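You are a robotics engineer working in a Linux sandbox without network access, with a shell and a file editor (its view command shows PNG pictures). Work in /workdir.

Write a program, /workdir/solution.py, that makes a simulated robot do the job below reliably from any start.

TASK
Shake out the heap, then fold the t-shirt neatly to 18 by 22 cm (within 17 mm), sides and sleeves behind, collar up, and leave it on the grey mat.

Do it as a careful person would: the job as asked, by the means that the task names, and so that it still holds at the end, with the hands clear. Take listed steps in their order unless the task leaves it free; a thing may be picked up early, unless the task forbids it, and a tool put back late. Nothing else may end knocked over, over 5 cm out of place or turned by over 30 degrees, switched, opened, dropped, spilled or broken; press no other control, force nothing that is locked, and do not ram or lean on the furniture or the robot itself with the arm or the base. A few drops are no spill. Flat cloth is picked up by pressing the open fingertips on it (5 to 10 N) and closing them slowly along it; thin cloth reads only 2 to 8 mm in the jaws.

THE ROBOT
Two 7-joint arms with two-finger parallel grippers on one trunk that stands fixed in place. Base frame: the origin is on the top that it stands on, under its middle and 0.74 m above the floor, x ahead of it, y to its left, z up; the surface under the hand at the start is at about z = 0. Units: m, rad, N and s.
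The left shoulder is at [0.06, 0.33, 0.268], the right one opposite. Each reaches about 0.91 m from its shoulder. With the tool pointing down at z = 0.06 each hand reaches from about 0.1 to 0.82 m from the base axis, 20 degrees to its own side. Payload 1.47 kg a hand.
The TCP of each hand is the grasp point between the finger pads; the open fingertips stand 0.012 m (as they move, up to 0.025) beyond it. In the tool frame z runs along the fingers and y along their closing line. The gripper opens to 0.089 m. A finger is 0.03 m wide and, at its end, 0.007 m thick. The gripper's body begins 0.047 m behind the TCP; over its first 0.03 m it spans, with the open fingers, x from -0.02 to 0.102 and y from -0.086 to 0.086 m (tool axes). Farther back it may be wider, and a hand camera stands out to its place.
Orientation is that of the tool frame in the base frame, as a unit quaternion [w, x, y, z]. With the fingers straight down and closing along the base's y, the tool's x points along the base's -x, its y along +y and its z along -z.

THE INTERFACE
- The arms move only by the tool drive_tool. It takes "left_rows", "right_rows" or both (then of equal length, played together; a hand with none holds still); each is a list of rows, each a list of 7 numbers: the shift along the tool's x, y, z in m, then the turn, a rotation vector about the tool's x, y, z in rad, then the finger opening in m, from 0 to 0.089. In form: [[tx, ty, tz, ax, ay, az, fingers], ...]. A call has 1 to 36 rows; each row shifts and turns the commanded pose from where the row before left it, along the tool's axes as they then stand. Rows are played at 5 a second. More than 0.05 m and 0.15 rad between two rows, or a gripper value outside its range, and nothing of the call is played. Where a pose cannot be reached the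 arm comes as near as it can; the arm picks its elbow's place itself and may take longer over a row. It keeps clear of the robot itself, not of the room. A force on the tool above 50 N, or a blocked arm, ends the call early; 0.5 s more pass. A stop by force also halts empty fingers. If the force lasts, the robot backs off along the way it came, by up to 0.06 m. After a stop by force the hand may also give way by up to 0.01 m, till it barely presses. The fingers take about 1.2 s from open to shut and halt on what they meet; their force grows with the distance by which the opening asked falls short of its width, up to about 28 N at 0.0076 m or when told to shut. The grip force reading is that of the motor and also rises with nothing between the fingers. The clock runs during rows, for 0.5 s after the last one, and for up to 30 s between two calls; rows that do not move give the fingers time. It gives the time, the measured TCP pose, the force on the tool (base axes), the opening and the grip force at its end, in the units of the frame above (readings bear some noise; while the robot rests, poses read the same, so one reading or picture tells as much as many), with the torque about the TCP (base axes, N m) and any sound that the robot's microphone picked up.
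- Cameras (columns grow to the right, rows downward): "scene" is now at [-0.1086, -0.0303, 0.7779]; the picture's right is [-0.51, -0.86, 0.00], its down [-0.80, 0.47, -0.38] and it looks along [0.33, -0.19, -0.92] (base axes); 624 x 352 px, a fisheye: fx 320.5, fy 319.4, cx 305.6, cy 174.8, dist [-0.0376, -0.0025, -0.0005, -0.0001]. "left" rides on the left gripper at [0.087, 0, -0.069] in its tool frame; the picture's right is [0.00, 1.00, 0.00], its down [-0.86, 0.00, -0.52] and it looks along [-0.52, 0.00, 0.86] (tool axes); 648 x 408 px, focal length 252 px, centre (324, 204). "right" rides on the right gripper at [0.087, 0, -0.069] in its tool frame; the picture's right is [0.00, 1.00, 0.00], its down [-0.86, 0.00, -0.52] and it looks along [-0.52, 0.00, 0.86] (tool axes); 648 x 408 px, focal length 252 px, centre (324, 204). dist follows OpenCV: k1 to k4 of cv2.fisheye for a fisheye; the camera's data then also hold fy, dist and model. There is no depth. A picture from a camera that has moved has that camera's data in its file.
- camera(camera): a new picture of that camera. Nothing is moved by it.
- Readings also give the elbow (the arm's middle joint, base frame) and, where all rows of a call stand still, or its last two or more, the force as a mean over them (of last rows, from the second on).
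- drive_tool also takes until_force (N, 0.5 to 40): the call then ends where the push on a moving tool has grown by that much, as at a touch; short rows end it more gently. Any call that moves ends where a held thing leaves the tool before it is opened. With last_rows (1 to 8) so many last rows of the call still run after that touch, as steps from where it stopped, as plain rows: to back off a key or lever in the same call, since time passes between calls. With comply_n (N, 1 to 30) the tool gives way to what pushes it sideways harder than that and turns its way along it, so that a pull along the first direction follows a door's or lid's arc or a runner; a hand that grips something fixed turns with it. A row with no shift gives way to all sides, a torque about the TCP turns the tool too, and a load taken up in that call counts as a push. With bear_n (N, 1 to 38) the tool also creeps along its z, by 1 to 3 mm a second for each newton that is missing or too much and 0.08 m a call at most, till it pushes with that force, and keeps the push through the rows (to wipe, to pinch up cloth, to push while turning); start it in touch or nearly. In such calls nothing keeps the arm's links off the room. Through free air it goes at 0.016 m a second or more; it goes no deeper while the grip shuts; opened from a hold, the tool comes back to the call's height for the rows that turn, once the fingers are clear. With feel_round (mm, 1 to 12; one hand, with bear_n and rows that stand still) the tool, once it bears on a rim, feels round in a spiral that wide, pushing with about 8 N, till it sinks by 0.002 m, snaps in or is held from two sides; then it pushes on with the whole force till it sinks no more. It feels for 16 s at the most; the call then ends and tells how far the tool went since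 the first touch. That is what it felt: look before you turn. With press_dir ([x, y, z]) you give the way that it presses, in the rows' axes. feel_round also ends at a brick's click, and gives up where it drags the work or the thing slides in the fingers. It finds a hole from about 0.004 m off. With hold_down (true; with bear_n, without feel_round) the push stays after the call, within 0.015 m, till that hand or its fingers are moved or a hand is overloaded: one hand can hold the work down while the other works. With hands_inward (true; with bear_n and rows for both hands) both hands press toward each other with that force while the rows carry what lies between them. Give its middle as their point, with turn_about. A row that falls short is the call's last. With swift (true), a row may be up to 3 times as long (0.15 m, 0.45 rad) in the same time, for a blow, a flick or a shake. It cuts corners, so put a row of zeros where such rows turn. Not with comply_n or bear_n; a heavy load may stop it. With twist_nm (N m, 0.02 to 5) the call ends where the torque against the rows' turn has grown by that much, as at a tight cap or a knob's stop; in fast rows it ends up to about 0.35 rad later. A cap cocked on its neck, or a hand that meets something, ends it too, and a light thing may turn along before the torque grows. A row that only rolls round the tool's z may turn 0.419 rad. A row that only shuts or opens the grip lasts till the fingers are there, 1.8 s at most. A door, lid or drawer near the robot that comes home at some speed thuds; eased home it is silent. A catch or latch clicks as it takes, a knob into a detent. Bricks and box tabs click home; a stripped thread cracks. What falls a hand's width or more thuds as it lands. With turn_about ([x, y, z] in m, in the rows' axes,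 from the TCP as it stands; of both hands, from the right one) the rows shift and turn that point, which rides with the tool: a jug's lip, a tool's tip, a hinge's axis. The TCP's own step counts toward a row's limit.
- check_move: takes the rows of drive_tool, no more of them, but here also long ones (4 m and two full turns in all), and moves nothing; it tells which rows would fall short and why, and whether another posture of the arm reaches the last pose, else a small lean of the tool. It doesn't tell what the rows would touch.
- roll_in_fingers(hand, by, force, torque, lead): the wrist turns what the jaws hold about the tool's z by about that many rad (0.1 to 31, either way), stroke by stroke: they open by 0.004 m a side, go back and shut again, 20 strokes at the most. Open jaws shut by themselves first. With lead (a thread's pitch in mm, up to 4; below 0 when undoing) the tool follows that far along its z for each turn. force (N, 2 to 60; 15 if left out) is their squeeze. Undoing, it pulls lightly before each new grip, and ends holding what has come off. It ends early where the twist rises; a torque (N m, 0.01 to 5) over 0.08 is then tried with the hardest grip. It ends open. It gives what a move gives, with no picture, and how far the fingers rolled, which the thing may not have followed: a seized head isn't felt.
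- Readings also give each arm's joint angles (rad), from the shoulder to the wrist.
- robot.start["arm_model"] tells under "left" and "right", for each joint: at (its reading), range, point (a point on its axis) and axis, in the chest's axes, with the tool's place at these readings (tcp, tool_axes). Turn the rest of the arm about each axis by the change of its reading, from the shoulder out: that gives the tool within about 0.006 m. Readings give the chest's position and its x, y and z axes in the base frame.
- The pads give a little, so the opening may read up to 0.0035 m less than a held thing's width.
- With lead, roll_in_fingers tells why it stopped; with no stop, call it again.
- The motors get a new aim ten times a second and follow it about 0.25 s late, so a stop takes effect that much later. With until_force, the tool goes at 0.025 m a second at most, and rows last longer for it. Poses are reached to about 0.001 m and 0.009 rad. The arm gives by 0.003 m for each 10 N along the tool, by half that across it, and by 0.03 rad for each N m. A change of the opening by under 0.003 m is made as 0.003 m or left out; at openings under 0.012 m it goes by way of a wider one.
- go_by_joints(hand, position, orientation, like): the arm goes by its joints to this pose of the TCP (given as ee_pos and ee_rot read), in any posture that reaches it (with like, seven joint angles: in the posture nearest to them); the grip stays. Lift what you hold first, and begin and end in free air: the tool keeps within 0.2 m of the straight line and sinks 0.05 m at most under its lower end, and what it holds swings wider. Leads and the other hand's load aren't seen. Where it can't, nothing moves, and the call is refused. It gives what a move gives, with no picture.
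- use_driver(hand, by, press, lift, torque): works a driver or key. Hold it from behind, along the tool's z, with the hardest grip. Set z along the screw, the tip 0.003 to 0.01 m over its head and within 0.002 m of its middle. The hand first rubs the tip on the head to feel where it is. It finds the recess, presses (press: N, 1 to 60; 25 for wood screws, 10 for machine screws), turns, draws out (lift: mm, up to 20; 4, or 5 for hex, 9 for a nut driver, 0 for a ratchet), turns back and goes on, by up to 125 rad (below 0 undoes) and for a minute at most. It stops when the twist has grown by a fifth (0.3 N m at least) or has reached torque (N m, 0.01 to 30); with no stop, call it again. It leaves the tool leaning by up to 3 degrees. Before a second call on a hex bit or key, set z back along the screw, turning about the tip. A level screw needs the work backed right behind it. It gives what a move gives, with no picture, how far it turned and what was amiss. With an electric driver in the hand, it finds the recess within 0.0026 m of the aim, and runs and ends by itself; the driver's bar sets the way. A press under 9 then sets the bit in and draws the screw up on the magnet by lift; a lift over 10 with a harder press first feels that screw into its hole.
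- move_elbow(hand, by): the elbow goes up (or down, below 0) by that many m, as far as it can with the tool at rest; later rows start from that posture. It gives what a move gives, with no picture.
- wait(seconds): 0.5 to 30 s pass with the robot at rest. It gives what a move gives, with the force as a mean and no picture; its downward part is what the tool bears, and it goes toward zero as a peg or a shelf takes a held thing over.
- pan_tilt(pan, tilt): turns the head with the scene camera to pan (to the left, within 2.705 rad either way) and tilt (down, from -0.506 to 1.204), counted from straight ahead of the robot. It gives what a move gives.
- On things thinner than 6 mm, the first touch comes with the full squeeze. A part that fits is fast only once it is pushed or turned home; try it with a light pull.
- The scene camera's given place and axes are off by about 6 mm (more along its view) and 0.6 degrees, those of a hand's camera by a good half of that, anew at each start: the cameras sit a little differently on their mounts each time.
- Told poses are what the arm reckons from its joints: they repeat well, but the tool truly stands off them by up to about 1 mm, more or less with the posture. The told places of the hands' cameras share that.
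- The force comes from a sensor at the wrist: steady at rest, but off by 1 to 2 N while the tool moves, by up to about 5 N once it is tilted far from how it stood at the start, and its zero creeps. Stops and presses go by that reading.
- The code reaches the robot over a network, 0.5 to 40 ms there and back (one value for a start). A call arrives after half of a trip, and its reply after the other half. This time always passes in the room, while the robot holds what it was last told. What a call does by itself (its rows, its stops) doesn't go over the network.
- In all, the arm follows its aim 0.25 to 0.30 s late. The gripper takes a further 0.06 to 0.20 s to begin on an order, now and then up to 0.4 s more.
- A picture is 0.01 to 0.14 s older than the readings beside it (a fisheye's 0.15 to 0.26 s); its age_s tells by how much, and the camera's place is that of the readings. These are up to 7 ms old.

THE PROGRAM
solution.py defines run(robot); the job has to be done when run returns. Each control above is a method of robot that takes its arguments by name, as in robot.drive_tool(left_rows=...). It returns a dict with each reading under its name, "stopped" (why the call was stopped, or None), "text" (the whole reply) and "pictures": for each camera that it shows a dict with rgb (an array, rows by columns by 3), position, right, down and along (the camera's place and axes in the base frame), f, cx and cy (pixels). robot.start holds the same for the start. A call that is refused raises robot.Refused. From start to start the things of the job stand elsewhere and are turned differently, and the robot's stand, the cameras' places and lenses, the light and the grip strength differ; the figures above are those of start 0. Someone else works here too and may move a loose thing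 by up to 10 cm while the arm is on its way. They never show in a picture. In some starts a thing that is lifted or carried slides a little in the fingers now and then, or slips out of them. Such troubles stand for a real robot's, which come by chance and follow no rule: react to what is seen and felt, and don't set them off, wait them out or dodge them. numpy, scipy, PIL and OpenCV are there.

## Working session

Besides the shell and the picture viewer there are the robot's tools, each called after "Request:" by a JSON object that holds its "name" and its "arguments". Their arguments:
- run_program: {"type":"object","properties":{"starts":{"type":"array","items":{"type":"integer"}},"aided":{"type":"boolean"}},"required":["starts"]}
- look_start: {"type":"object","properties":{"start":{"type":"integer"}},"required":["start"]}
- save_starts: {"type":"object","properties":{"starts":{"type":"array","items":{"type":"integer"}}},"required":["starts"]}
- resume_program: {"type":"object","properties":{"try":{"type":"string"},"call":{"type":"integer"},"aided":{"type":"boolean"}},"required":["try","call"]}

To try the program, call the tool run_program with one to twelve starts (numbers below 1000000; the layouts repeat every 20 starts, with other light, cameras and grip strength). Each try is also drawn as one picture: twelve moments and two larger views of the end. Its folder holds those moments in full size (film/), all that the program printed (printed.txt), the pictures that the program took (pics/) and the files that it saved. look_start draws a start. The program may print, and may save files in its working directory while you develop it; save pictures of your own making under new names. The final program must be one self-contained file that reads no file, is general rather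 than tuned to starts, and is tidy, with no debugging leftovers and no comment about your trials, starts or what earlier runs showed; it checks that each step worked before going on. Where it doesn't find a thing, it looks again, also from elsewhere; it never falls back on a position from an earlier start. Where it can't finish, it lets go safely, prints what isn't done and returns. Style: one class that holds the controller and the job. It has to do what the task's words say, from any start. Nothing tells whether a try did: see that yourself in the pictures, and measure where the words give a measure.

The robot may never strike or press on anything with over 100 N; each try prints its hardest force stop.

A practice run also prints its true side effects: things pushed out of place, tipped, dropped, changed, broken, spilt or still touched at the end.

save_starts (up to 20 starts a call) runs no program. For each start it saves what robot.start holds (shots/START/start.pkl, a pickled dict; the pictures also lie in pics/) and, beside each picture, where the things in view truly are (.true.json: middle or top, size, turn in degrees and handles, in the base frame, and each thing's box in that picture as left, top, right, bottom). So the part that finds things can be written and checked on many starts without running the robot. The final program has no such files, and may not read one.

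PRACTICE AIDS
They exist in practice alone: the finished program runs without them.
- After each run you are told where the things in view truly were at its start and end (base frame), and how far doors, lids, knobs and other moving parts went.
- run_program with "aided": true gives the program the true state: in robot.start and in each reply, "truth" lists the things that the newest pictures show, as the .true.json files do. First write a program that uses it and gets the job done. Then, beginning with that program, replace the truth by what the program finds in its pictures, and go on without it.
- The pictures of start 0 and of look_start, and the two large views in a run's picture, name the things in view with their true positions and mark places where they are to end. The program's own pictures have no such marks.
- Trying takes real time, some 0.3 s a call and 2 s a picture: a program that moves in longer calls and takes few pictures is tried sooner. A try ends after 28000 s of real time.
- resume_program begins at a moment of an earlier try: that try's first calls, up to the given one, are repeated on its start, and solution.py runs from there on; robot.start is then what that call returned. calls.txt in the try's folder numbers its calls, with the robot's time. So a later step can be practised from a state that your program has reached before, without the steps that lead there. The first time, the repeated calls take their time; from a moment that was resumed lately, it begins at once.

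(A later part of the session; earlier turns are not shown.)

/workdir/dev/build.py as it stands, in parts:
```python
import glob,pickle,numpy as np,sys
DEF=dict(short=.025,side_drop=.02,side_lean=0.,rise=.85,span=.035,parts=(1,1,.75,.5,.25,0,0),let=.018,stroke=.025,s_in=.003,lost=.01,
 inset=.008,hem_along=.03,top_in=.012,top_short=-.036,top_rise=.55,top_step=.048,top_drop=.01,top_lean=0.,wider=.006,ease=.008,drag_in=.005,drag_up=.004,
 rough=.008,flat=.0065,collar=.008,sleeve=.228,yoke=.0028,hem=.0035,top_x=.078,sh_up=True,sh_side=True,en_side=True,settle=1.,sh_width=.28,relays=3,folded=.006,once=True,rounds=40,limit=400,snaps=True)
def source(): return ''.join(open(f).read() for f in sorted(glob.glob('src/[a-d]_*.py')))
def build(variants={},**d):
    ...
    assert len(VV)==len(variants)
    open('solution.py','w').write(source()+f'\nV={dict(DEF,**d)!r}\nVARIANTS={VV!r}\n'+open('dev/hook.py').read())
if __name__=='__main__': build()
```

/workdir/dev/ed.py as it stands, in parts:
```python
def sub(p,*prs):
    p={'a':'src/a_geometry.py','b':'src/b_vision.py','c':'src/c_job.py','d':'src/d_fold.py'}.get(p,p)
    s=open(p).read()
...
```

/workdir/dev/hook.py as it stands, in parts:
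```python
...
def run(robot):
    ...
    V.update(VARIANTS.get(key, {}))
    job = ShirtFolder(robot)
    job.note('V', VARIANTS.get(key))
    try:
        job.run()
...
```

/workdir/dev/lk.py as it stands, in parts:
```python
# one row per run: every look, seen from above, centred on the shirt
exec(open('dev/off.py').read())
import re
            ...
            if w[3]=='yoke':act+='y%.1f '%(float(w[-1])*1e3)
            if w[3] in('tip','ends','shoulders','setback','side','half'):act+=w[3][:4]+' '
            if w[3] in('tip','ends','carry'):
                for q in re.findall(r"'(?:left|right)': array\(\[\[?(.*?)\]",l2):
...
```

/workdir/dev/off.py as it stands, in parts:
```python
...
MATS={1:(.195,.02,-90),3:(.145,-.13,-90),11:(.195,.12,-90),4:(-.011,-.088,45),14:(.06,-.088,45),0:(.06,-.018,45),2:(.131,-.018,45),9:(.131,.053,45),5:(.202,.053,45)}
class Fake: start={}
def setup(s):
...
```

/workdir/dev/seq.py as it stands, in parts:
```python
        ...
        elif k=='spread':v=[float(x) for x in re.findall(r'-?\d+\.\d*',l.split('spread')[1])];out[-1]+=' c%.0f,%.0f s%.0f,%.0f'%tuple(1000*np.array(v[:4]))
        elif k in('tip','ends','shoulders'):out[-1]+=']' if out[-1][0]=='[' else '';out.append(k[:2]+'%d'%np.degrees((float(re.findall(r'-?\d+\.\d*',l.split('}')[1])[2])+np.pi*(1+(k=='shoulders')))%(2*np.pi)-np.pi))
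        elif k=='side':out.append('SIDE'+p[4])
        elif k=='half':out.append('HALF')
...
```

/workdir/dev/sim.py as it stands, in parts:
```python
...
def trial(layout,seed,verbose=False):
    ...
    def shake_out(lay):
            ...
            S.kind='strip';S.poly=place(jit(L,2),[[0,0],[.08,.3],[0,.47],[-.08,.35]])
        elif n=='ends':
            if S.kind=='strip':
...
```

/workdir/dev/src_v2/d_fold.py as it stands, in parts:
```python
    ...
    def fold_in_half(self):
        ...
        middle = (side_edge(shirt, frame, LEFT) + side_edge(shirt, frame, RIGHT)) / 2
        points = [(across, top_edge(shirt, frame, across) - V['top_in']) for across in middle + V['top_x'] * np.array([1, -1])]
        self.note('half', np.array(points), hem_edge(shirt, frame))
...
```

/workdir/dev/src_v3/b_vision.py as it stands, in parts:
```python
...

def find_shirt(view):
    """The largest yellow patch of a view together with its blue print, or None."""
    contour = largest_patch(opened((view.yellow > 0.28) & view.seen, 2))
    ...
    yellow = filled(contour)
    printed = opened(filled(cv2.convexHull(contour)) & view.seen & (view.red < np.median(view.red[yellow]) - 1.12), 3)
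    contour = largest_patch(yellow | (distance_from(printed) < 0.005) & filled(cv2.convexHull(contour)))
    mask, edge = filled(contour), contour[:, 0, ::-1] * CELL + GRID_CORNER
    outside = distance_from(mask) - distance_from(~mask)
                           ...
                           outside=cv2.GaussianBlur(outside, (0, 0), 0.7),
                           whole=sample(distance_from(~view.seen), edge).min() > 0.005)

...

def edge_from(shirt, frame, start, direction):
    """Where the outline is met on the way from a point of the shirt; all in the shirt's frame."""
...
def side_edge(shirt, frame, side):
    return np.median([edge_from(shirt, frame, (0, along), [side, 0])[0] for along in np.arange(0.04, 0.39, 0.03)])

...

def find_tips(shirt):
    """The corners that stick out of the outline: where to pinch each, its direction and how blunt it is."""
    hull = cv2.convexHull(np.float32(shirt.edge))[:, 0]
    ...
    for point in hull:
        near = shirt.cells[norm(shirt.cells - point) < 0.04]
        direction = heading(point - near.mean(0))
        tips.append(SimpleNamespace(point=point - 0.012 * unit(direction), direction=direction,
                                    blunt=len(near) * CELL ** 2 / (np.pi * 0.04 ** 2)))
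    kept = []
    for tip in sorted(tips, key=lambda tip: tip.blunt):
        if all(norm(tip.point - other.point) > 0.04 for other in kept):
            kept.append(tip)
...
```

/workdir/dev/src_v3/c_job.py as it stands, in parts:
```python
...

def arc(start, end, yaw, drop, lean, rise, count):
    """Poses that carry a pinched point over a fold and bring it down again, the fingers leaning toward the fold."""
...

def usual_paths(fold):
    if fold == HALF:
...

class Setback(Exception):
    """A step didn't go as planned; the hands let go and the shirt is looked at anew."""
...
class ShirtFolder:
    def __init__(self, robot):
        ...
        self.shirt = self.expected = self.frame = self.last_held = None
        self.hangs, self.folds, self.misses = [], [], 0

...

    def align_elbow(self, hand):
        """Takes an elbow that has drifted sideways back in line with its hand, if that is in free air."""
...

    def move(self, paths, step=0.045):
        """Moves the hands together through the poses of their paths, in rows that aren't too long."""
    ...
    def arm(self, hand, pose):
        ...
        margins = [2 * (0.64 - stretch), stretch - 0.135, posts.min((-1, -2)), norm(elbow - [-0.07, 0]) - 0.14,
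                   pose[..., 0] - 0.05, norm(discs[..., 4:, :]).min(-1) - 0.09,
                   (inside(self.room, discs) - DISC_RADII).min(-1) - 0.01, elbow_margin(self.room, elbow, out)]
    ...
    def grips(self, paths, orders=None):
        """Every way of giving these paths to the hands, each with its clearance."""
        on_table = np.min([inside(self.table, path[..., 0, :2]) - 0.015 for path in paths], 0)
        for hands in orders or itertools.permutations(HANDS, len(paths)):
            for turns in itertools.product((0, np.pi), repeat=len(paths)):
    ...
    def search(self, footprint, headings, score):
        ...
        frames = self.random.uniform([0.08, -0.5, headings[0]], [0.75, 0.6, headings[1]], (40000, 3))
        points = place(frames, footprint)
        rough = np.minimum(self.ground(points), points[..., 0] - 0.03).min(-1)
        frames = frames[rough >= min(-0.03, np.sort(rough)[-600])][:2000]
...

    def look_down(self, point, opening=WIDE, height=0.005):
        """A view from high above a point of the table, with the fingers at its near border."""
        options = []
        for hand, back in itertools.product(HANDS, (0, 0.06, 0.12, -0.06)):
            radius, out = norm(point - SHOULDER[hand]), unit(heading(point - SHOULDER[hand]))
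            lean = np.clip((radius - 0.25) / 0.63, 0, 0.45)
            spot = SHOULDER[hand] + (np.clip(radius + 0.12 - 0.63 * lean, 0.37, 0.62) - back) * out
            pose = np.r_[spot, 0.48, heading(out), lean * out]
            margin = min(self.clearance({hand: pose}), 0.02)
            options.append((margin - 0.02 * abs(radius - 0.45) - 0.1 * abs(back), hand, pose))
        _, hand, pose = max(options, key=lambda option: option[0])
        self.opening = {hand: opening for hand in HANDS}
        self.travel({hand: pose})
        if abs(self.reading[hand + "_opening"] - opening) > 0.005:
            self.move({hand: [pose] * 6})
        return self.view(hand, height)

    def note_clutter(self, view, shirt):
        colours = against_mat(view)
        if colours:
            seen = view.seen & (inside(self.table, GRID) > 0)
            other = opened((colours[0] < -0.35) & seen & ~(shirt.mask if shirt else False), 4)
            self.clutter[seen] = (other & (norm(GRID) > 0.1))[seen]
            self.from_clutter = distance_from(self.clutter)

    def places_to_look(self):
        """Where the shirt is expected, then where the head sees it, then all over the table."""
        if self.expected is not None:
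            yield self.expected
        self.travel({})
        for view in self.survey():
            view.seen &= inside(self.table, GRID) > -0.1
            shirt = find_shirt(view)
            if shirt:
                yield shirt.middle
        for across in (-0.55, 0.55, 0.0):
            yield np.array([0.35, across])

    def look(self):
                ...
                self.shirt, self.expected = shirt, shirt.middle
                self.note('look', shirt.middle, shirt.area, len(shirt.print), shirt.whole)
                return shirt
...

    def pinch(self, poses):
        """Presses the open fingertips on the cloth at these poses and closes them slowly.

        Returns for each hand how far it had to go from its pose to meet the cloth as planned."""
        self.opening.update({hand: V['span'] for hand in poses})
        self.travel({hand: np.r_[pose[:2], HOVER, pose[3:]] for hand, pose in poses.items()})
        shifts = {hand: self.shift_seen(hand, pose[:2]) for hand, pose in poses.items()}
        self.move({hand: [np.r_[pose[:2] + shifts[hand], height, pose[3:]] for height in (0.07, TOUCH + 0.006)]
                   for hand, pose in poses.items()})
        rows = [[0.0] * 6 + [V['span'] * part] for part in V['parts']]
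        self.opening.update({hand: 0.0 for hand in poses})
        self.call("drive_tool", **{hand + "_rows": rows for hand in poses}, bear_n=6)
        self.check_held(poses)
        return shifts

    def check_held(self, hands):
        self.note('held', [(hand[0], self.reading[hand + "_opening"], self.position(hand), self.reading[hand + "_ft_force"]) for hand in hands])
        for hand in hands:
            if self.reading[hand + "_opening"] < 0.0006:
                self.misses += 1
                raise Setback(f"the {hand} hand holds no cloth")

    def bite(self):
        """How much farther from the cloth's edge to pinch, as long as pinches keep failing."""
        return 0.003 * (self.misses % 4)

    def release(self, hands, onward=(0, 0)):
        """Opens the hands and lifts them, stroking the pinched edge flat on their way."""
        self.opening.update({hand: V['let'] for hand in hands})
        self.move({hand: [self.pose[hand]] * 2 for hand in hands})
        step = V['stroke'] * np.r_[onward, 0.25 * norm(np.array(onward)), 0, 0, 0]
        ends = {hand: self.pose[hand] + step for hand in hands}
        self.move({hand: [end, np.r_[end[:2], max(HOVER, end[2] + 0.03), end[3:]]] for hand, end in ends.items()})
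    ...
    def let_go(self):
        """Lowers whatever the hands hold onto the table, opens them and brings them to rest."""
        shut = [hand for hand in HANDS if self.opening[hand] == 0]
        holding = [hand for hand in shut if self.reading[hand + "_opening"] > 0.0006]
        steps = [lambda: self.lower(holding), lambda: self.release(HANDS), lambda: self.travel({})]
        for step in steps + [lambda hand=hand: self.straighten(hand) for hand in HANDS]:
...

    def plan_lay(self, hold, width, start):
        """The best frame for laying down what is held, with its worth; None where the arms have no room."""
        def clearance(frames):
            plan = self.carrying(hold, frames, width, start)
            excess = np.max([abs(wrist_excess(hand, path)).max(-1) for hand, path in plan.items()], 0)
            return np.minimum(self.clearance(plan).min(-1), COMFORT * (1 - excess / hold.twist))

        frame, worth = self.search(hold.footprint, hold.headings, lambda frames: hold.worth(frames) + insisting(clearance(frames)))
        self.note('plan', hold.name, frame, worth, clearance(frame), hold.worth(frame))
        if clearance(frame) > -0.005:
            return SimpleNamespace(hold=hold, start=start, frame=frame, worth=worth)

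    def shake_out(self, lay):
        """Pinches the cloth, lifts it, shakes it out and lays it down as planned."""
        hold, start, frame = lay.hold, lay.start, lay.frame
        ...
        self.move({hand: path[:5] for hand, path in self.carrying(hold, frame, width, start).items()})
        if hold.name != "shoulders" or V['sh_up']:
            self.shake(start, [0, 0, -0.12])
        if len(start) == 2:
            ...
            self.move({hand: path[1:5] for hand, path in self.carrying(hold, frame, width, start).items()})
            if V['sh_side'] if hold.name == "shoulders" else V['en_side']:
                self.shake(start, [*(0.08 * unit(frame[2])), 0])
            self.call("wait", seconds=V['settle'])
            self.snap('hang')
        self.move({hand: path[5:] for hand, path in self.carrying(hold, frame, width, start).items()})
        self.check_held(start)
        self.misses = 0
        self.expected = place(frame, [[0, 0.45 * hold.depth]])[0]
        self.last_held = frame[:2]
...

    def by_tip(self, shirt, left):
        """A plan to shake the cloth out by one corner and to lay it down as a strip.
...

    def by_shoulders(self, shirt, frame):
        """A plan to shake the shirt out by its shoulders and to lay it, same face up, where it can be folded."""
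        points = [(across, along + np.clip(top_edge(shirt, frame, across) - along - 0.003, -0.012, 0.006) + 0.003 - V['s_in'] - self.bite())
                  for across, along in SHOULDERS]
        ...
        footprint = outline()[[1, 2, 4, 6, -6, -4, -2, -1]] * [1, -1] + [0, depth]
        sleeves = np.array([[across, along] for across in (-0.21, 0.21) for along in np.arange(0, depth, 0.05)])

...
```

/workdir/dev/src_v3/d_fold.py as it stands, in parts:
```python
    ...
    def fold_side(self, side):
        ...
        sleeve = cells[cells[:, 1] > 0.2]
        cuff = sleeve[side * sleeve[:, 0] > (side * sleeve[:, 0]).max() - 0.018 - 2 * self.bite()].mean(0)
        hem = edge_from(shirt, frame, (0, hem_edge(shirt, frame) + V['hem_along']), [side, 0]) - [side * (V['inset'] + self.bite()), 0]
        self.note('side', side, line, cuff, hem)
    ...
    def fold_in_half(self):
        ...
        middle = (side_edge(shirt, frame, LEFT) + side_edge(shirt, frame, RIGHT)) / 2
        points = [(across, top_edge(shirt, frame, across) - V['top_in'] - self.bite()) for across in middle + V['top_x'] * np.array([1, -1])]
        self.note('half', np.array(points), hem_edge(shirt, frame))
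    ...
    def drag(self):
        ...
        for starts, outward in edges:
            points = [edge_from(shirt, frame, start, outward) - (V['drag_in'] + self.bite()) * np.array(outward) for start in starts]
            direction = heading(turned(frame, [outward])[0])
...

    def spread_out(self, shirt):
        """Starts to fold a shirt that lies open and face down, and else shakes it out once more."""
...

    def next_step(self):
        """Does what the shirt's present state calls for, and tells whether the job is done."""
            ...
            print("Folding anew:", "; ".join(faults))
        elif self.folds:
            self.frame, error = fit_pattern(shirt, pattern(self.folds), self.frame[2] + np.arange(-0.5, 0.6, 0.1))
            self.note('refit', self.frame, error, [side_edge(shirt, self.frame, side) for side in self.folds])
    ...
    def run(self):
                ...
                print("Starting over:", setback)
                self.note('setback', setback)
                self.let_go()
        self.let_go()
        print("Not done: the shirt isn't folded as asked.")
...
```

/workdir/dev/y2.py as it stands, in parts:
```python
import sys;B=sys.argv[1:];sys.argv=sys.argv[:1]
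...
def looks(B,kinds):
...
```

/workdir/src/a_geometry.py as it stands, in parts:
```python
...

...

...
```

View /workdir/pics/s.png

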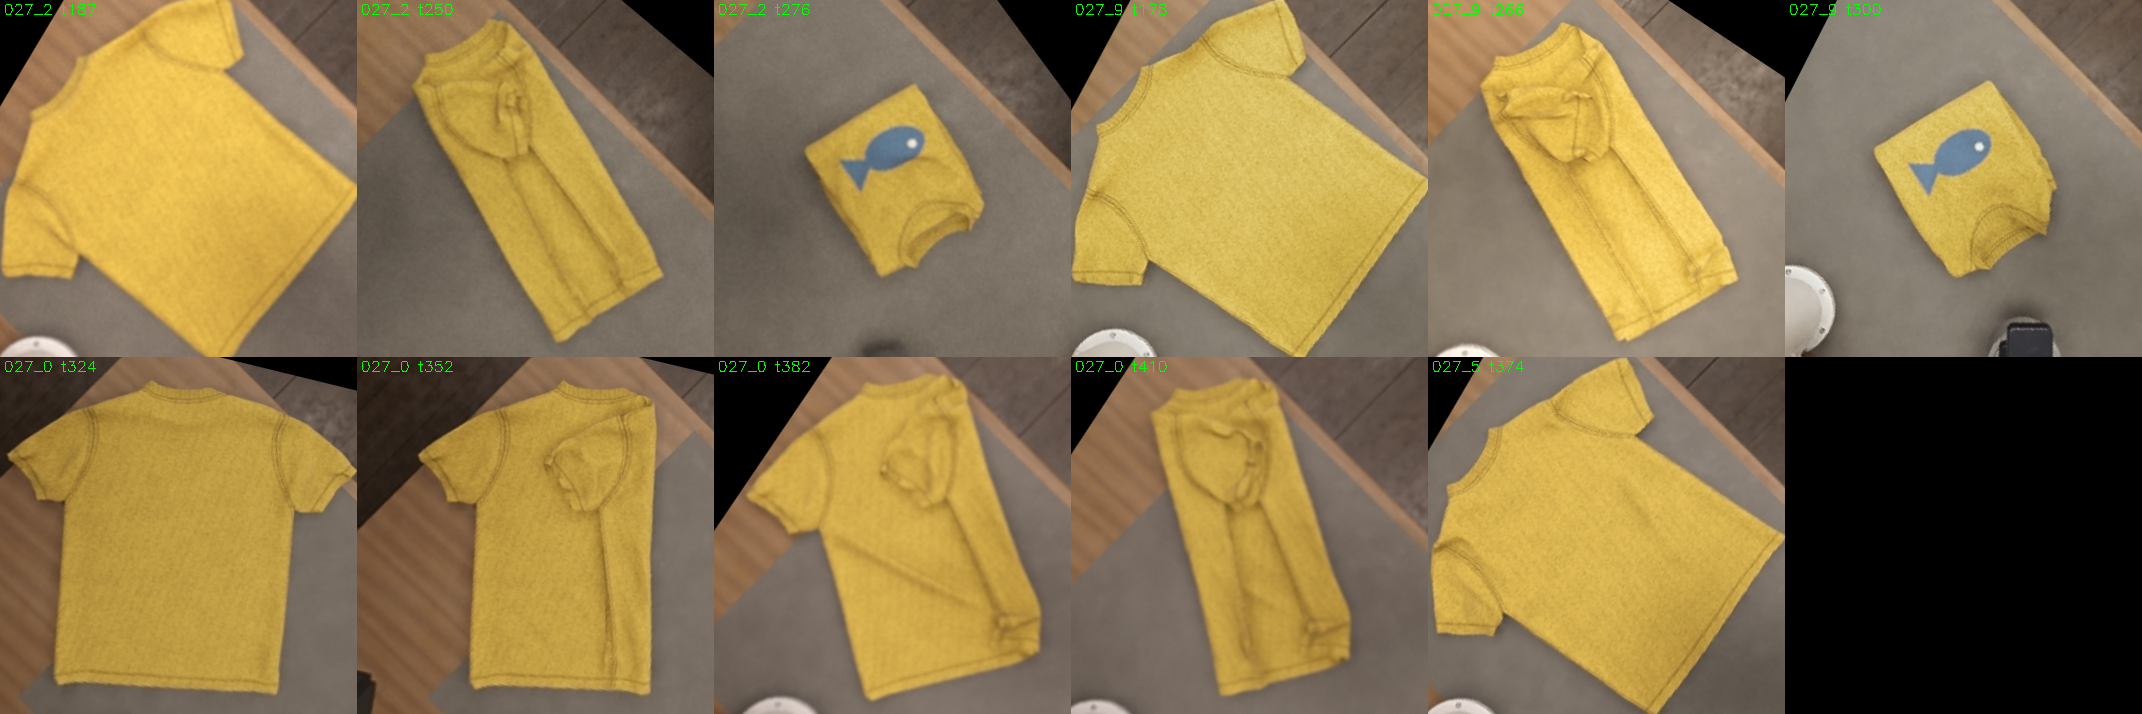

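```bash
cd /workdir; python3 - <<'E'
import sys;sys.path.insert(0,'dev');from ed import sub
sub('a','''def elbow_margin(room, elbow, out):
    """How far an elbow, with its housing and its drift to either side, stays from the walls."""
    housing, aside = elbow - 0.035 * out, 0.08 * out[..., ::-1] * [1, -1]
    return np.minimum(inside(room, housing + aside), inside(room, housing - aside)) - 0.09
''','''def elbow_margin(room, elbow, out):
    """How far an elbow, with its housing and some drift to either side, stays from the walls."""
    aside = 0.04 * out[..., ::-1] * [1, -1]
    return np.minimum(inside(room, elbow + aside), inside(room, elbow - aside)) - ELBOW_RADIUS
''','SHOULDER_HEIGHT, UPPER_ARM, FOREARM = 0.268, 0.298, 0.351','SHOULDER_HEIGHT, UPPER_ARM, FOREARM, ELBOW_RADIUS = 0.268, 0.298, 0.351, 0.125',
'''def outline(folds=()):''','''def patch(*rows):
    """Points (across, along) spread over a patch that is given as rows of along and half of its width there."""
    alongs, widths = np.transpose(rows)
    return np.array([[part * np.interp(along, alongs, widths), along]
                     for along in np.linspace(alongs[0], alongs[-1], 7) for part in np.linspace(-1, 1, 7)])


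def outline(folds=()):''')
sub('b','''def find_shirt(view):
    """The largest yellow patch of a view together with its blue print, or None."""''','''def find_shirt(view, free=True):
    """The largest yellow patch of a view, or None; what is blue within it, and free of other things, is its print."""''',
'''    printed = opened(filled(cv2.convexHull(contour)) & view.seen & (view.red < np.median(view.red[yellow]) - 1.12), 3)
    contour = largest_patch(yellow | (distance_from(printed) < 0.005) & filled(cv2.convexHull(contour)))
''','''    hull = filled(cv2.convexHull(contour))
    printed = opened(hull & (yellow | free) & view.seen & (view.red < np.median(view.red[yellow]) - 1.12), 3)
    contour = largest_patch(yellow | (distance_from(printed) < 0.005) & hull)
''','''whole=sample(distance_from(~view.seen), edge).min() > 0.005)''','''cut=edge[sample(distance_from(~view.seen), edge) < 0.005])''',
'''    return np.median([edge_from(shirt, frame, (0, along), [side, 0])[0] for along in np.arange(0.04, 0.39, 0.03)])''',
'''    reaches = [side * edge_from(shirt, frame, (0, along), [side, 0])[0] for along in np.arange(0.03, 0.39, 0.02)]
    return side * np.quantile(reaches, 0.8)''',
'''def find_tips(shirt):
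    """The corners that stick out of the outline: where to pinch each, its direction and how blunt it is."""''','''def on_cloth(shirt, point, depth):
    """The nearest point that lies at least so deep within the outline."""
    cells = GRID[shirt.outside < -depth]
    return cells[norm(cells - point).argmin()]


def find_tips(shirt, depth):
    """The corners that stick out of the outline: a point so deep in each, its direction and how blunt it is."""''',
'point=point - 0.012 * unit(direction)','point=point - depth * unit(direction)',
'''        if all(norm(tip.point - other.point) > 0.04 for other in kept):''','''        if all(norm(tip.point - other.point) > 0.04 for other in kept):''')

s=open('src/c_job.py').read()
def between(a,b): i=s.index(a);return s[i:s.index(b,i)]
sub('c',between('def arc(start','def usual_paths'),'''def arc(start, end, yaw, drop, rise, count):
    """Poses that carry a pinched point over a fold and bring it down again."""
    angles = np.linspace(0, np.pi, count)
    part = (1 - np.cos(angles)) / 2
    way = np.subtract(end, start)
    path = np.zeros((count, 6))
    path[:, :2] = start + part[:, None] * way
    path[:, 2] = TOUCH + rise * norm(way) / 2 * np.sin(angles) + drop * part
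    path[:, 3] = yaw
    return path


def side_paths(side, line, points, count):
    """The paths of points on one side of the shirt in a fold along across = line."""
    return [arc((across, along), (2 * line - across + side * V['short'], along), np.pi / 2, V['side_drop'], V['rise'], count)
            for across, along in points]


def half_paths(points, hem, count):
    """The paths of the two shoulders when they are folded down toward the hem."""
    return [arc((across, along), (across, 2 * (hem + LENGTH) - along + V['top_short']), 0, V['top_drop'], V['top_rise'], count)
            for across, along in points]


''',
between('    def align_elbow','    def move('),'''    def elbow(self, hand, pose):
        """Where the elbow stands, seen from above, when it is in line with a hand at this pose."""
        offset = pose[..., :2] - SHOULDER[hand]
        out = unit(heading(offset))
        return SHOULDER[hand] + arm_shape(norm(offset), pose[..., 2], (self.lean(hand, pose) * out).sum(-1))[1][..., None] * out

    def elbow_drift(self, hand):
        """How far the elbow stands to the left of the line from the shoulder to the hand."""
        bearing = heading(self.pose[hand][:2] - SHOULDER[hand])
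        return (self.reading[hand + "_elbow"][:2] - SHOULDER[hand]) @ unit(bearing + np.pi / 2)

    def align_elbow(self, hand):
        """Takes an elbow that has drifted far, or toward a wall, back in line with its hand, if that is in free air."""
        pose, drift = self.pose[hand], self.elbow_drift(hand)
        bearing = heading(pose[:2] - SHOULDER[hand])
        elbow = np.array(self.reading[hand + "_elbow"][:2])
        gap, gap_in_line = (inside(self.room, at) - ELBOW_RADIUS for at in (elbow, elbow - drift * unit(bearing + np.pi / 2)))
        if pose[2] > 0.055 and (abs(drift) > 0.05 or gap < min(0.05, gap_in_line - 0.008)):
            posture = np.multiply(self.reading[hand + "_joint angles"], [0, 1, 0, 1, 0, 1, 0])
            twist = wrist_angle(hand, pose) - wrist_excess(hand, pose)
            posture[[0, 6]] = np.multiply([-bearing, twist], 1 if hand == "left" else -1)
            with contextlib.suppress(Refusal):
                self.go(hand, pose, posture)

    def rows_before_pause(self, hand, path):
        """How much of a path may be played before the elbow, which lags behind the arm's swing, needs aligning."""
        bearings = heading(path[:, :2] - SHOULDER[hand])
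        swing = bearings - heading(self.pose[hand][:2] - SHOULDER[hand])
        drift = self.elbow_drift(hand) + 0.17 * swing
        gap = inside(self.room, self.elbow(hand, path) + drift[:, None] * unit(bearings + np.pi / 2)) - ELBOW_RADIUS
        return np.argmax([*(abs(swing) > np.where(gap < 0.025, 0.25, 0.9))[:36], True]) or 1

    def play(self, paths, **options):
        """Plays one row for each pose of the hands' paths, with pauses for the elbows."""
        paths = {hand: np.array(path) for hand, path in paths.items()}
        while len(next(iter(paths.values()))):
            count = 36 if options else min(self.rows_before_pause(hand, path) for hand, path in paths.items())
            rows = {hand + "_rows": [] for hand in paths}
            for hand, path in paths.items():
                position, rotation = self.position(hand), self.rotation(hand)
                for pose in path[:count]:
                    goal = self.orientation(hand, pose)
                    row = [*rotation.inv().apply(pose[:3] - position), *(rotation.inv() * goal).as_rotvec()]
                    rows[hand + "_rows"].append([*map(float, row), self.opening[hand]])
                    position, rotation, self.pose[hand] = pose[:3], goal, pose.copy()
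                paths[hand] = path[count:]
            self.call("drive_tool", **rows, **options)
            if any(norm(self.position(hand) - self.pose[hand][:3]) > 0.025 for hand in paths):
                self.halted("an arm fell short of its aim")
            for hand in paths:
                self.align_elbow(hand)

''',
'pose[..., 0] - 0.05, norm(discs',"pose[..., 0] - V['x_min'], norm(discs",
between('    def look_down','    def places_to_look'),'''    def look_down(self, point, opening=WIDE, height=0.005):
        """A view from high above that shows as much as it can round a point of the table."""
        reach, level, lean = np.mgrid[0.3:0.66:0.02, 0.44:0.57:0.04, 0:0.55:0.05].reshape(3, -1, 1)
        options = []
        for hand in HANDS:
            bearing = heading(point - SHOULDER[hand])
            out = unit(bearing)
            poses = np.c_[SHOULDER[hand] + reach * out, level, bearing + 0 * lean, lean * out]
            tilt = self.lean(hand, poses) @ out
            beyond = (poses[:, :2] - point) @ out + 0.087 * np.cos(tilt) - 0.069 * np.sin(tilt)
            above = poses[:, 2] + 0.087 * np.sin(tilt) + 0.069 * np.cos(tilt)
            shown = np.minimum(above * np.tan(tilt + 0.134) + beyond, above * np.tan(0.8 - tilt) - beyond)
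            margin = np.minimum(self.clearance({hand: poses}), 0.02)
            worth = np.minimum(shown, 0.29) + 6 * margin - 0.1 * abs(beyond) - 0.1 * above
            options.append((worth.max(), hand, poses[worth.argmax()]))
        _, hand, pose = max(options, key=lambda option: option[0])
        self.opening = {hand: opening for hand in HANDS}
        self.travel({hand: pose})
        if abs(self.reading[hand + "_opening"] - opening) > 0.005:
            self.move({hand: [pose] * 6})
        return self.view(hand, height)

    def note_clutter(self, view, shirt):
        """Takes note of other things on the table, where the shirt doesn't hide it."""
        colours = against_mat(view)
        if colours:
            seen = view.seen & (inside(self.table, GRID) > 0) & (shirt.outside > 0.004 if shirt else True)
            self.clutter[seen] = opened((colours[0] < -0.35) & seen & (norm(GRID) > 0.1), 4)[seen]
            self.from_clutter = distance_from(self.clutter)

''',
'''                shirt = find_shirt(view)
                self.note_clutter(view, shirt)
                if shirt is None or shirt.whole and norm(shirt.middle - point) < 0.12:
                    break
                point = shirt.middle
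''','''                shirt = find_shirt(view, self.from_clutter > 0.015)
                self.note_clutter(view, shirt)
                if shirt is None or not len(shirt.cut) and norm(shirt.middle - point) < 0.12:
                    break
                point = 0.65 * shirt.middle + 0.35 * shirt.cut.mean(0) if len(shirt.cut) else shirt.middle
''','len(shirt.print), shirt.whole)','len(shirt.print), not len(shirt.cut))')
E
sed -i "s/side_lean=0.,//; s/top_lean=0.,//; s/wider=.006/wider=.0,x_min=0./; s/top_short=-.036,top_rise=.55/top_short=-.038,top_rise=.5/; s/top_drop=.01,/top_drop=.008,/; s/sh_width=.28/sh_width=.30/" dev/build.py; head -6 dev/build.py
```

```text
import glob,pickle,numpy as np,sys
DEF=dict(short=.025,side_drop=.02,rise=.85,span=.035,parts=(1,1,.75,.5,.25,0,0),let=.018,stroke=.025,s_in=.003,lost=.01,
 inset=.008,hem_along=.03,top_in=.012,top_short=-.038,top_rise=.5,top_step=.048,top_drop=.008,wider=.0,x_min=0.,ease=.008,drag_in=.005,drag_up=.004,
 rough=.008,flat=.0065,collar=.008,sleeve=.228,yoke=.0028,hem=.0035,top_x=.078,sh_up=True,sh_side=True,en_side=True,settle=1.,sh_width=.30,relays=3,folded=.006,once=True,rounds=40,limit=400,snaps=True)
def source(): return ''.join(open(f).read() for f in sorted(glob.glob('src/[a-d]_*.py')))
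def build(variants={},**d):
```

```bash
cd /workdir; python3 dev/fl.py 5 .0014 .28 027_5:178,229,319,374 027_14:236,332,392 027_12:309,353 027_3:415
```

```text
(no output)
```

View /workdir/pics/s.png

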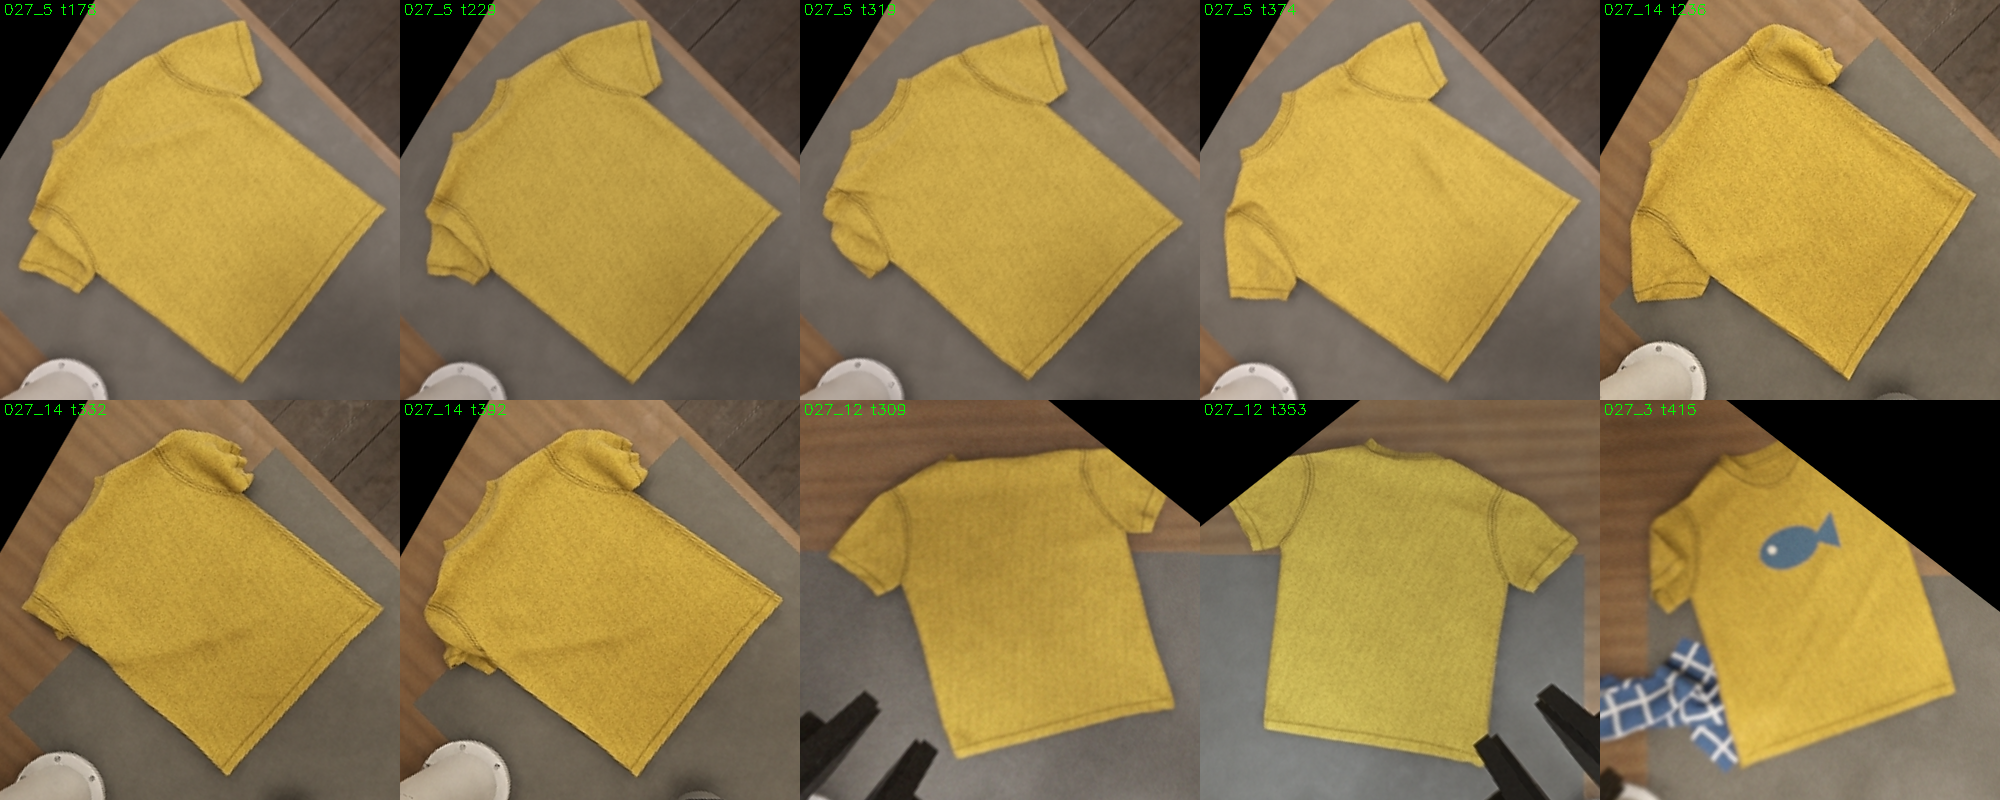

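```bash
cd /workdir; python3 - <<'E'
import sys;sys.path.insert(0,'dev');from ed import sub
s=open('src/c_job.py').read()
def between(a,b): i=s.index(a);return s[i:s.index(b,i)] if b else s[i:]
sub('a','''HALF_OPEN = np.array([[0, 0], [0.158, 0], [0.158, 0.255], [0.2, 0.245], [0.246, 0.324], [0.137, 0.394],
                      [0.062, 0.421], [0.052, 0.437], [0.04, 0.425], [0, 0.422]])
HALF_FOLDED = np.vstack([[[0, 0], [WIDTH / 2, 0], [WIDTH / 2, 0.41]], HALF_OPEN[6:]])''',
'''HALF_COLLAR = [[0.062, 0.421], [0.052, 0.437], [0.04, 0.425], [0, 0.422]]
HALF_OPEN = np.array([[0, 0], [0.158, 0], [0.158, 0.125], [0.158, 0.255], [0.2, 0.245], [0.246, 0.324],
                      [0.137, 0.394], *HALF_COLLAR])
HALF_FOLDED = np.array([[0, 0], *([WIDTH / 2, along] for along in (0, 0.135, 0.27, 0.41)), *HALF_COLLAR])''')
sub('c',between('    def pinch(','    def release('),'''    def pinch(self, poses):
        """Presses the open fingertips on the cloth at these poses and closes them slowly; a hand that catches
        nothing tries farther in.  Returns for each hand how far from its pose it found the cloth."""
        self.opening.update({hand: V['span'] for hand in poses})
        self.travel({hand: np.r_[pose[:2], HOVER, pose[3:]] for hand, pose in poses.items()})
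        shifts = {hand: self.shift_seen(hand, pose[:2]) for hand, pose in poses.items()}
        empty = poses
        for depth in (0, 0.008, 0.016):
            spots = {hand: pose[:2] + shifts[hand] + depth * inward(self.shirt, pose[:2]) for hand, pose in empty.items()}
            self.opening.update({hand: V['span'] for hand in empty})
            self.move({hand: [np.r_[spot, height, poses[hand][3:]] for height in (0.07, TOUCH + 0.006)]
                       for hand, spot in spots.items()})
            self.opening.update({hand: 0.0 for hand in empty})
            rows = [[0.0] * 6 + [V['span'] * part] for part in V['parts']]
            self.call("drive_tool", **{hand + "_rows": rows for hand in empty}, bear_n=6)
            empty = {hand: pose for hand, pose in empty.items() if not self.holds(hand)}
            if not empty:
                break
            self.note('miss', list(empty))
        self.check_held(poses)
        return shifts

    def holds(self, hand):
        return self.opening[hand] == 0 and self.reading[hand + "_opening"] > 0.0006

    def check_held(self, hands):
        self.note('held', [(hand[0], self.reading[hand + "_opening"], self.position(hand), self.reading[hand + "_ft_force"]) for hand in hands])
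        for hand in hands:
            if not self.holds(hand):
                raise Setback(f"the {hand} hand holds no cloth")

''','''        shut = [hand for hand in HANDS if self.opening[hand] == 0]
        holding = [hand for hand in shut if self.reading[hand + "_opening"] > 0.0006]
        steps = [lambda: self.lower(holding),''','''        steps = [lambda: self.lower([*filter(self.holds, HANDS)]),''',
'''        on_table = np.min([inside(self.table, path[..., 0, :2]) - 0.015 for path in paths], 0)
''','''        spots = np.array([path[..., 0, :2] for path in paths])
        on_table = np.minimum(inside(self.table, spots) - 0.015, sample(self.from_clutter, spots) - 0.03).min(0)
''','points = place(frames, footprint)\n','points = place(frames, footprint[::6])\n',
between('    def plan_lay','    def shake_out'),'''    def plan_lay(self, hold, width, start):
        """The best frame for laying down what is held, with its worth; None where there is no room."""
        def clearance(frames):
            plan = self.carrying(hold, frames, width, start)
            excess = np.max([abs(wrist_excess(hand, path)).max(-1) for hand, path in plan.items()], 0)
            things = sample(self.from_clutter, place(frames, hold.footprint)).min(-1) - 0.04
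            return np.min([self.clearance(plan).min(-1), things, COMFORT * (1 - excess / hold.twist)], 0)

        frame, worth = self.search(hold.footprint, hold.headings, lambda frames: hold.worth(frames) + insisting(clearance(frames)))
        self.note('plan', hold.name, frame, worth, clearance(frame), hold.worth(frame))
        if clearance(frame) > -0.005:
            return SimpleNamespace(hold=hold, start=start, frame=frame, worth=worth)

''','''        self.check_held(start)
        self.misses = 0
''','''        self.check_held(start)
''','''        if hold.name != "shoulders" or V['sh_up']:
            self.shake(start, [0, 0, -0.12])''','''        self.shake(start, [0, 0, -0.12])''',
'''            if V['sh_side'] if hold.name == "shoulders" else V['en_side']:
                self.shake(start, [*(0.08 * unit(frame[2])), 0])
            self.call("wait", seconds=V['settle'])
            self.snap('hang')
''','''            self.shake(start, [*(0.08 * unit(frame[2])), 0])
            self.call("wait", seconds=V['settle'])
''',
between('    def by_tip','    def by_shoulders'),'''    def by_tip(self, shirt, frame, face_up):
        """A plan to shake the cloth out by one corner and to lay it down as a strip.

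        Where the shirt's frame is known, that is a corner of the hem, and the strip's ends come to lie
        at the hands that will lay the shirt face down."""
        options = []
        for tip in find_tips(shirt):
            path = np.array([[*tip.point, height, tip.direction, 0, 0] for height in (TOUCH, HOVER)])
            plan, margin = self.best_grip([path])
            worth = norm(tip.point - shirt.cells.mean(0)) - 0.2 * tip.blunt + min(margin, 0.02)
            worth += self.random.normal(0, 0.005 + 0.03 * self.setbacks)
            headings = (-np.pi, np.pi)
            if frame is not None:
                worth -= 0.5 * local(frame, tip.point)[1]
                headings = np.array([0.55, 2.6]) - np.pi * for_left_hand(frame, face_up, tip.point)
            elif self.in_a_row("tip"):
                worth += 0.5 * norm(tip.point - self.last_held)
            if margin > -0.005:
                options.append((worth, {hand: path[0] for hand, path in plan.items()}, headings))
        footprint = patch((0, 0.02), (0.3, 0.12), (0.5, 0.06))

        def worth(frames):
            ends = [place_poses(frames, [[0, along, TOUCH, np.pi / 2, 0, 0]]) for along in (0, 0.48)]
            return overall(self.ground(place(frames, footprint)).min(-1), self.grip_margin(ends),
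                           COMFORT - 0.05 * norm(place(frames, [[0, 0.25]])[..., 0, :] - MIDDLE))

        for _, start, headings in sorted(options, key=lambda option: -option[0]):
            hold = SimpleNamespace(name="tip", depth=0.46, headings=headings, twist=3, footprint=footprint, worth=worth)
            lay = self.plan_lay(hold, 0, start)
            if lay:
                return lay

    def ends_hold(self, name, sleeve_sides):
        """The hold by a sleeve and the opposite hem corner; the sleeve comes to lie on one of these sides."""
        shoulders = [[[*point, TOUCH, 0, 0, 0]] for point in SHOULDERS]

        def worth(frames):
            yokes = [framed(frames, (-0.135 * side, -0.125), -0.68 * side) for side in sleeve_sides]
            onward = [self.grip_margin([place_poses(yoke, path) for path in shoulders], [HANDS]) for yoke in yokes]
            ground = self.ground(place(frames, [[-0.25, 0], [0.25, 0], [-0.12, 0.28], [0.12, 0.28]]))
            return overall(ground[..., :2].min(-1), 0.5 * ground[..., 2:].min(-1) + 0.01, np.mean(onward, 0),
                           COMFORT - 0.05 * norm(place(frames, [[0, 0.13]])[..., 0, :] - MIDDLE))

        return SimpleNamespace(name=name, depth=0.3, width=0.52, side=LEFT, headings=(-1.6, 1.6), twist=3,
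                               footprint=patch((0, 0.26), (0.3, 0.17)), worth=worth)

    def by_ends(self, shirt, frame, face_up):
        """A plan to shake the cloth out by its two farthest corners, which lays its shoulders open.

        Where the shirt's frame is known, these are on a diagonal, and the plan lays it face down."""
        pairs = []
        for a, b in itertools.permutations(find_tips(shirt), 2):
            line = a.point - b.point
            merit = norm(line) - 0.03 * (a.blunt + b.blunt) + self.random.normal(0, 0.003)
            if frame is None:
                hold, fits = self.ends_hold("ends", (RIGHT, LEFT)), line[1] > 0
            else:
                rise = line @ unit(frame[2])
                hold = self.ends_hold("diagonal", [-np.sign(rise)])
                fits = abs(rise) > 0.2 and for_left_hand(frame, face_up, a.point) > for_left_hand(frame, face_up, b.point)
            if fits and norm(line) > 0.37:
                pairs.append((merit, a.point, b.point, hold))
        lays, needed = [], -np.inf
        for merit, a, b, hold in sorted(pairs, key=lambda pair: -pair[0]):
            if merit < needed or len(lays) > 4:
                break
            paths = [np.array([[*point, height, heading(a - b), 0, 0] for height in (TOUCH, HOVER)]) for point in (a, b)]
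            plan, margin = self.best_grip(paths, [HANDS])
            if margin > -0.005:
                lays.append(self.plan_lay(hold, hold.width, {hand: path[0] for hand, path in plan.items()}))
            if any(lays):
                needed = max(needed, merit - (0 if frame is None else 0.02))
        return self.best_lay(lays)

''',
between('        points = [(across, along + np.clip(top_edge','        sleeves = np.array'),'''        points = [(across, along + np.clip(top_edge(shirt, frame, across) - along - 0.003, -0.012, 0.006))
                  for across, along in SHOULDERS]
        paths = [np.array([[*on_cloth(shirt, point), height, frame[2] - np.pi / 2, 0, 0] for height in (TOUCH, HOVER)])
                 for point in place(frame, points)]
        depth = SHOULDERS[0, 1] - V['lost']
        footprint = patch((-0.04, 0.1), (0.04, 0.25), (0.14, 0.2), (depth, 0.16))
''','''class Setback(Exception):''','''def for_left_hand(frame, face_up, point):
    """Whether the left hand has to hold this side of the shirt, for it to be laid face down."""
    return int((local(frame, point)[0] > 0) == face_up)


class Setback(Exception):''','self.hangs, self.folds, self.misses = [], [], 0','self.hangs, self.folds, self.setbacks = [], [], 0')
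sub('b','''def on_cloth(shirt, point, depth):
    """The nearest point that lies at least so deep within the outline."""
    cells = GRID[shirt.outside < -depth]
    return cells[norm(cells - point).argmin()]


def find_tips(shirt, depth):
    """The corners that stick out of the outline: a point so deep in each, its direction and how blunt it is."""''',
'''def on_cloth(shirt, point):
    """The nearest point that lies just within the outline."""
    cells = GRID[shirt.outside < -0.002]
    return cells[norm(cells - point).argmin()]


def inward(shirt, point):
    """The direction from a point near the outline to the cloth round it."""
    return unit(heading(shirt.cells[norm(shirt.cells - point) < 0.04].mean(0) - point))


def find_tips(shirt):
    """The corners that stick out of the outline: where to pinch each, its direction and how blunt it is."""''',
'''        near = shirt.cells[norm(shirt.cells - point) < 0.04]
        direction = heading(point - near.mean(0))
        tips.append(SimpleNamespace(point=point - depth * unit(direction), direction=direction,
                                    blunt=len(near) * CELL ** 2 / (np.pi * 0.04 ** 2)))''',
'''        way_in = inward(shirt, point)
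        blunt = (norm(shirt.cells - point) < 0.04).sum() * CELL ** 2 / (np.pi * 0.04 ** 2)
        tips.append(SimpleNamespace(point=point + 0.012 * way_in, direction=heading(-way_in), blunt=blunt))''',
'''def edge_from(''','''def locate(shirt, face_up):
    """The frame of a shirt that lies partly open, and which part shows it: "all", "hem", "yoke" or None."""
    frame, error = fit_pattern(shirt, pattern())
    NOTE('whole', frame, error, face_up)
    if error < V['rough'] and shirt.area > 0.12:
        return frame, "all"
    frame, error = fit_pattern(shirt, HEM)
    NOTE('hem', frame, error)
    if error < 0.0045 and shirt.area > 0.085:
        return frame, "hem"
    fits = [fit_pattern(shirt, part) for part in (YOKE, *YOKES)]
    frame, error = min((fits[0][0], fits[0][1] + 0.0008), *fits[1:], key=lambda fit: fit[1])
    NOTE('yoke', frame, error)
    if error < (0.006 if face_up else V['yoke']) and shirt.area > (0.06 if face_up else 0.072):
        return frame, "yoke"
    return None, None


def edge_from(''')
s=open('src/d_fold.py').read()
sub('d',between('    def spread_out','    def next_step'),'''    def lies_flat(self, shirt, frame):
        """Whether an open shirt lies smooth, with its collar and sleeves spread."""
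        collars, sleeves = np.transpose([spread(shirt, frame, side) for side in (RIGHT, LEFT)])
        self.note('spread', collars, sleeves, top_edge(shirt, frame, 0) - hem_edge(shirt, frame))
        reach = max(V['sleeve'] - V['ease'] * self.hangs.count("shoulders"), 0.2)
        return misfit(shirt, frame, pattern()) < V['flat'] and collars.min() > V['collar'] and sleeves.min() > reach

    def spread_out(self, shirt):
        """Starts to fold a shirt that lies open and face down, and else shakes it out once more."""
        face_up = len(shirt.print) > 60
        frame, part = locate(shirt, face_up)
        face_up |= part == "hem"    # the yoke is then folded over and may hide the print
        self.frame = frame
        if part == "all" and not face_up and self.setbacks < 3 and self.lies_flat(shirt, frame) and self.fold_on():
            return
        lay = None
        if self.setbacks < 2 and (len(self.hangs) < 10 or "tip" in self.hangs[-10:]):
            if part and not face_up and self.in_a_row("shoulders") < V['relays']:
                lay = self.by_shoulders(shirt, frame)
            if self.in_a_row("diagonal" if part else "ends") < 2:
                lay = lay or self.by_ends(shirt, frame, face_up)
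        lay = lay or self.by_tip(shirt, frame, face_up)
        if not lay:
            raise Setback("the hands can't get at the shirt")
        self.shake_out(lay)

''',"        self.misses = 0\n",""," - 2 * self.bite()]","]","(V['inset'] + self.bite())","V['inset']"," - V['top_in'] - self.bite())"," - V['top_in'])","(V['drag_in'] + self.bite())","V['drag_in']",
"        elif self.folds:\n","        elif self.folds and self.setbacks < 3:\n",
'''                    self.travel({})
                    return
''','''                    self.travel({})
                    return
                self.setbacks = 0
''','''                self.note('setback', setback)
''','''                self.note('setback', setback)
                self.setbacks += 1
''')
sub('dev/hook.py',"    job = ShirtFolder(robot)\n","    job = ShirtFolder(robot)\n    globals()['NOTE'] = job.note\n")
sub('dev/off.py',"class Fake:","NOTE=lambda *a:None\nclass Fake:")
sub('dev/build.py','sleeve=.228,yoke=.0028,hem=.0035','sleeve=.228,yoke=.0042',"sh_up=True,sh_side=True,en_side=True,","","ease=.008","ease=.006","s_in=.003,","")
sub('dev/sim.py',"elif n=='ends':","elif n in('ends','diagonal'):")
sub('dev/seq.py',"k in('tip','ends','shoulders')","k in('tip','ends','diagonal','shoulders')","elif k=='side'","elif k=='miss':out.append('miss'+p[4][2])\n        elif k=='hem':out[-1]+=' H' if float(p[-1])<.0045 else ''\n        elif k=='side'")
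sub('dev/lk.py',"if w[3] in('tip','ends','shoulders','setback','side','half')","if w[3] in('tip','ends','diagonal','shoulders','setback','side','half','drags')","in('tip','ends','carry')","in('tip','ends','diagonal','shoulders','carry')")
E
time python3 dev/sim.py 4,3,14,0,9,1 0,1
```

```text
4 0 149s/12s travel 0.007 ti-139 en-10 sh52 side1 drag(9,0,-16) side-1 half
4 1 146s/12s travel 0.010 ti45 en-10 sh49 side1 drag(10,0,-13) side-1 half
3 0 163s/6s travel 0.016 ti-119 en5 sh-18 side-1 drag(-5,-1,6) side1 half
3 1 196s/9s travel 0.010 ti-120 en3U ti74 en5 sh-19 side-1 side1 half
14 0 150s/13s travel 0.021 ti-145 en-14 sh50 side1 drag(9,1,-19) side-1 half
14 1 200s/15s travel 0.015 ti-147 en-14U ti35 en-13 sh43 side1 drag(9,0,-17) side-1 half
0 0 160s/14s travel 0.017 ti-140 en-8 sh52 side1 drag(7,1,-15) side-1 drag(2,1,-5) half
0 1 200s/15s travel 0.007 ti-143 en-8U ti55 en-8 sh50 side1 drag(11,0,-20) side-1 half
9 0 143s/13s travel 0.009 ti-141 en-7 sh52 side1 drag(9,0,-18) side-1 half
9 1 144s/13s travel 0.028 ti50 en-8 sh49 side1 drag(10,0,-15) side-1 half
1 0 189s/7s travel 0.040 ti30 en2U ti-155 en11 sh-10 side-1 side1 half
1 1 137s/5s travel 0.029 ti29 en1 sh6 side1 side-1 half
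real	2m21.265s
user	2m19.838s
sys	0m1.616s
```

```bash
cd /workdir; cat > dev/e9.py <<'E'
import sys;sys.path.insert(0,'dev')
from build import build
build({},limit=9999)
open('solution.py','a').write('''
def _exp(self):
    for hand in sorted(HANDS, key=lambda hand: -norm(self.position(hand)[:2] - REST["left"][:2] * [1, 0])):
        self.straighten(hand)
    for pan in (2.1,1.45,-1.45,-2.1):
        self.call("pan_tilt", pan=pan, tilt=1.0);self.view("scene")
    self.get_ready()
    self.note('clutter',GRID[self.clutter].min(0) if self.clutter.any() else None,GRID[self.clutter].max(0) if self.clutter.any() else None)
    B=abs(np.sin(2*self.mat.frame[2]))>.5
    fr=np.array([.154,.017,.72]) if B else np.array([.15,-.04,.1])
    hold=SimpleNamespace(depth=.38,side=RIGHT);lay=framed(fr,(0,.38),np.pi)
    P=place_poses(fr,[[*p,.14,0,0,0] for p in SHOULDERS]);start={h:unwound(h,p[None],0)[0] for h,p in zip(HANDS,P)}
    plan=self.carrying(hold,lay,.288,start)
    self.note('clear',self.clearance(plan))
    for p in plan.values():p[:,2]=np.maximum(p[:,2],.135)
    try:
        if self.clearance(plan).min()>-.005:
            self.travel(start);self.move({h:p[:5] for h,p in plan.items()});self.move({h:p[5:] for h,p in plan.items()})
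        self.travel({'left':np.array([.35,.0,.13,0,0,0])});self.move({'left':[np.array([.35,.0,.06,0,0,0])]})
        self.go('left',self.pose['left'],np.add(self.reading['left_joint angles'],[.3,0,-.3,0,0,0,0]))
        self.look_down(np.array([.4,-.1]));self.look_down(np.array([.3,.15]))
    except Setback as e:
        print(e);self.note('setback',e)
ShirtFolder.run=_exp
''')
E
python3 dev/e9.py
```

```text
(no output)
```

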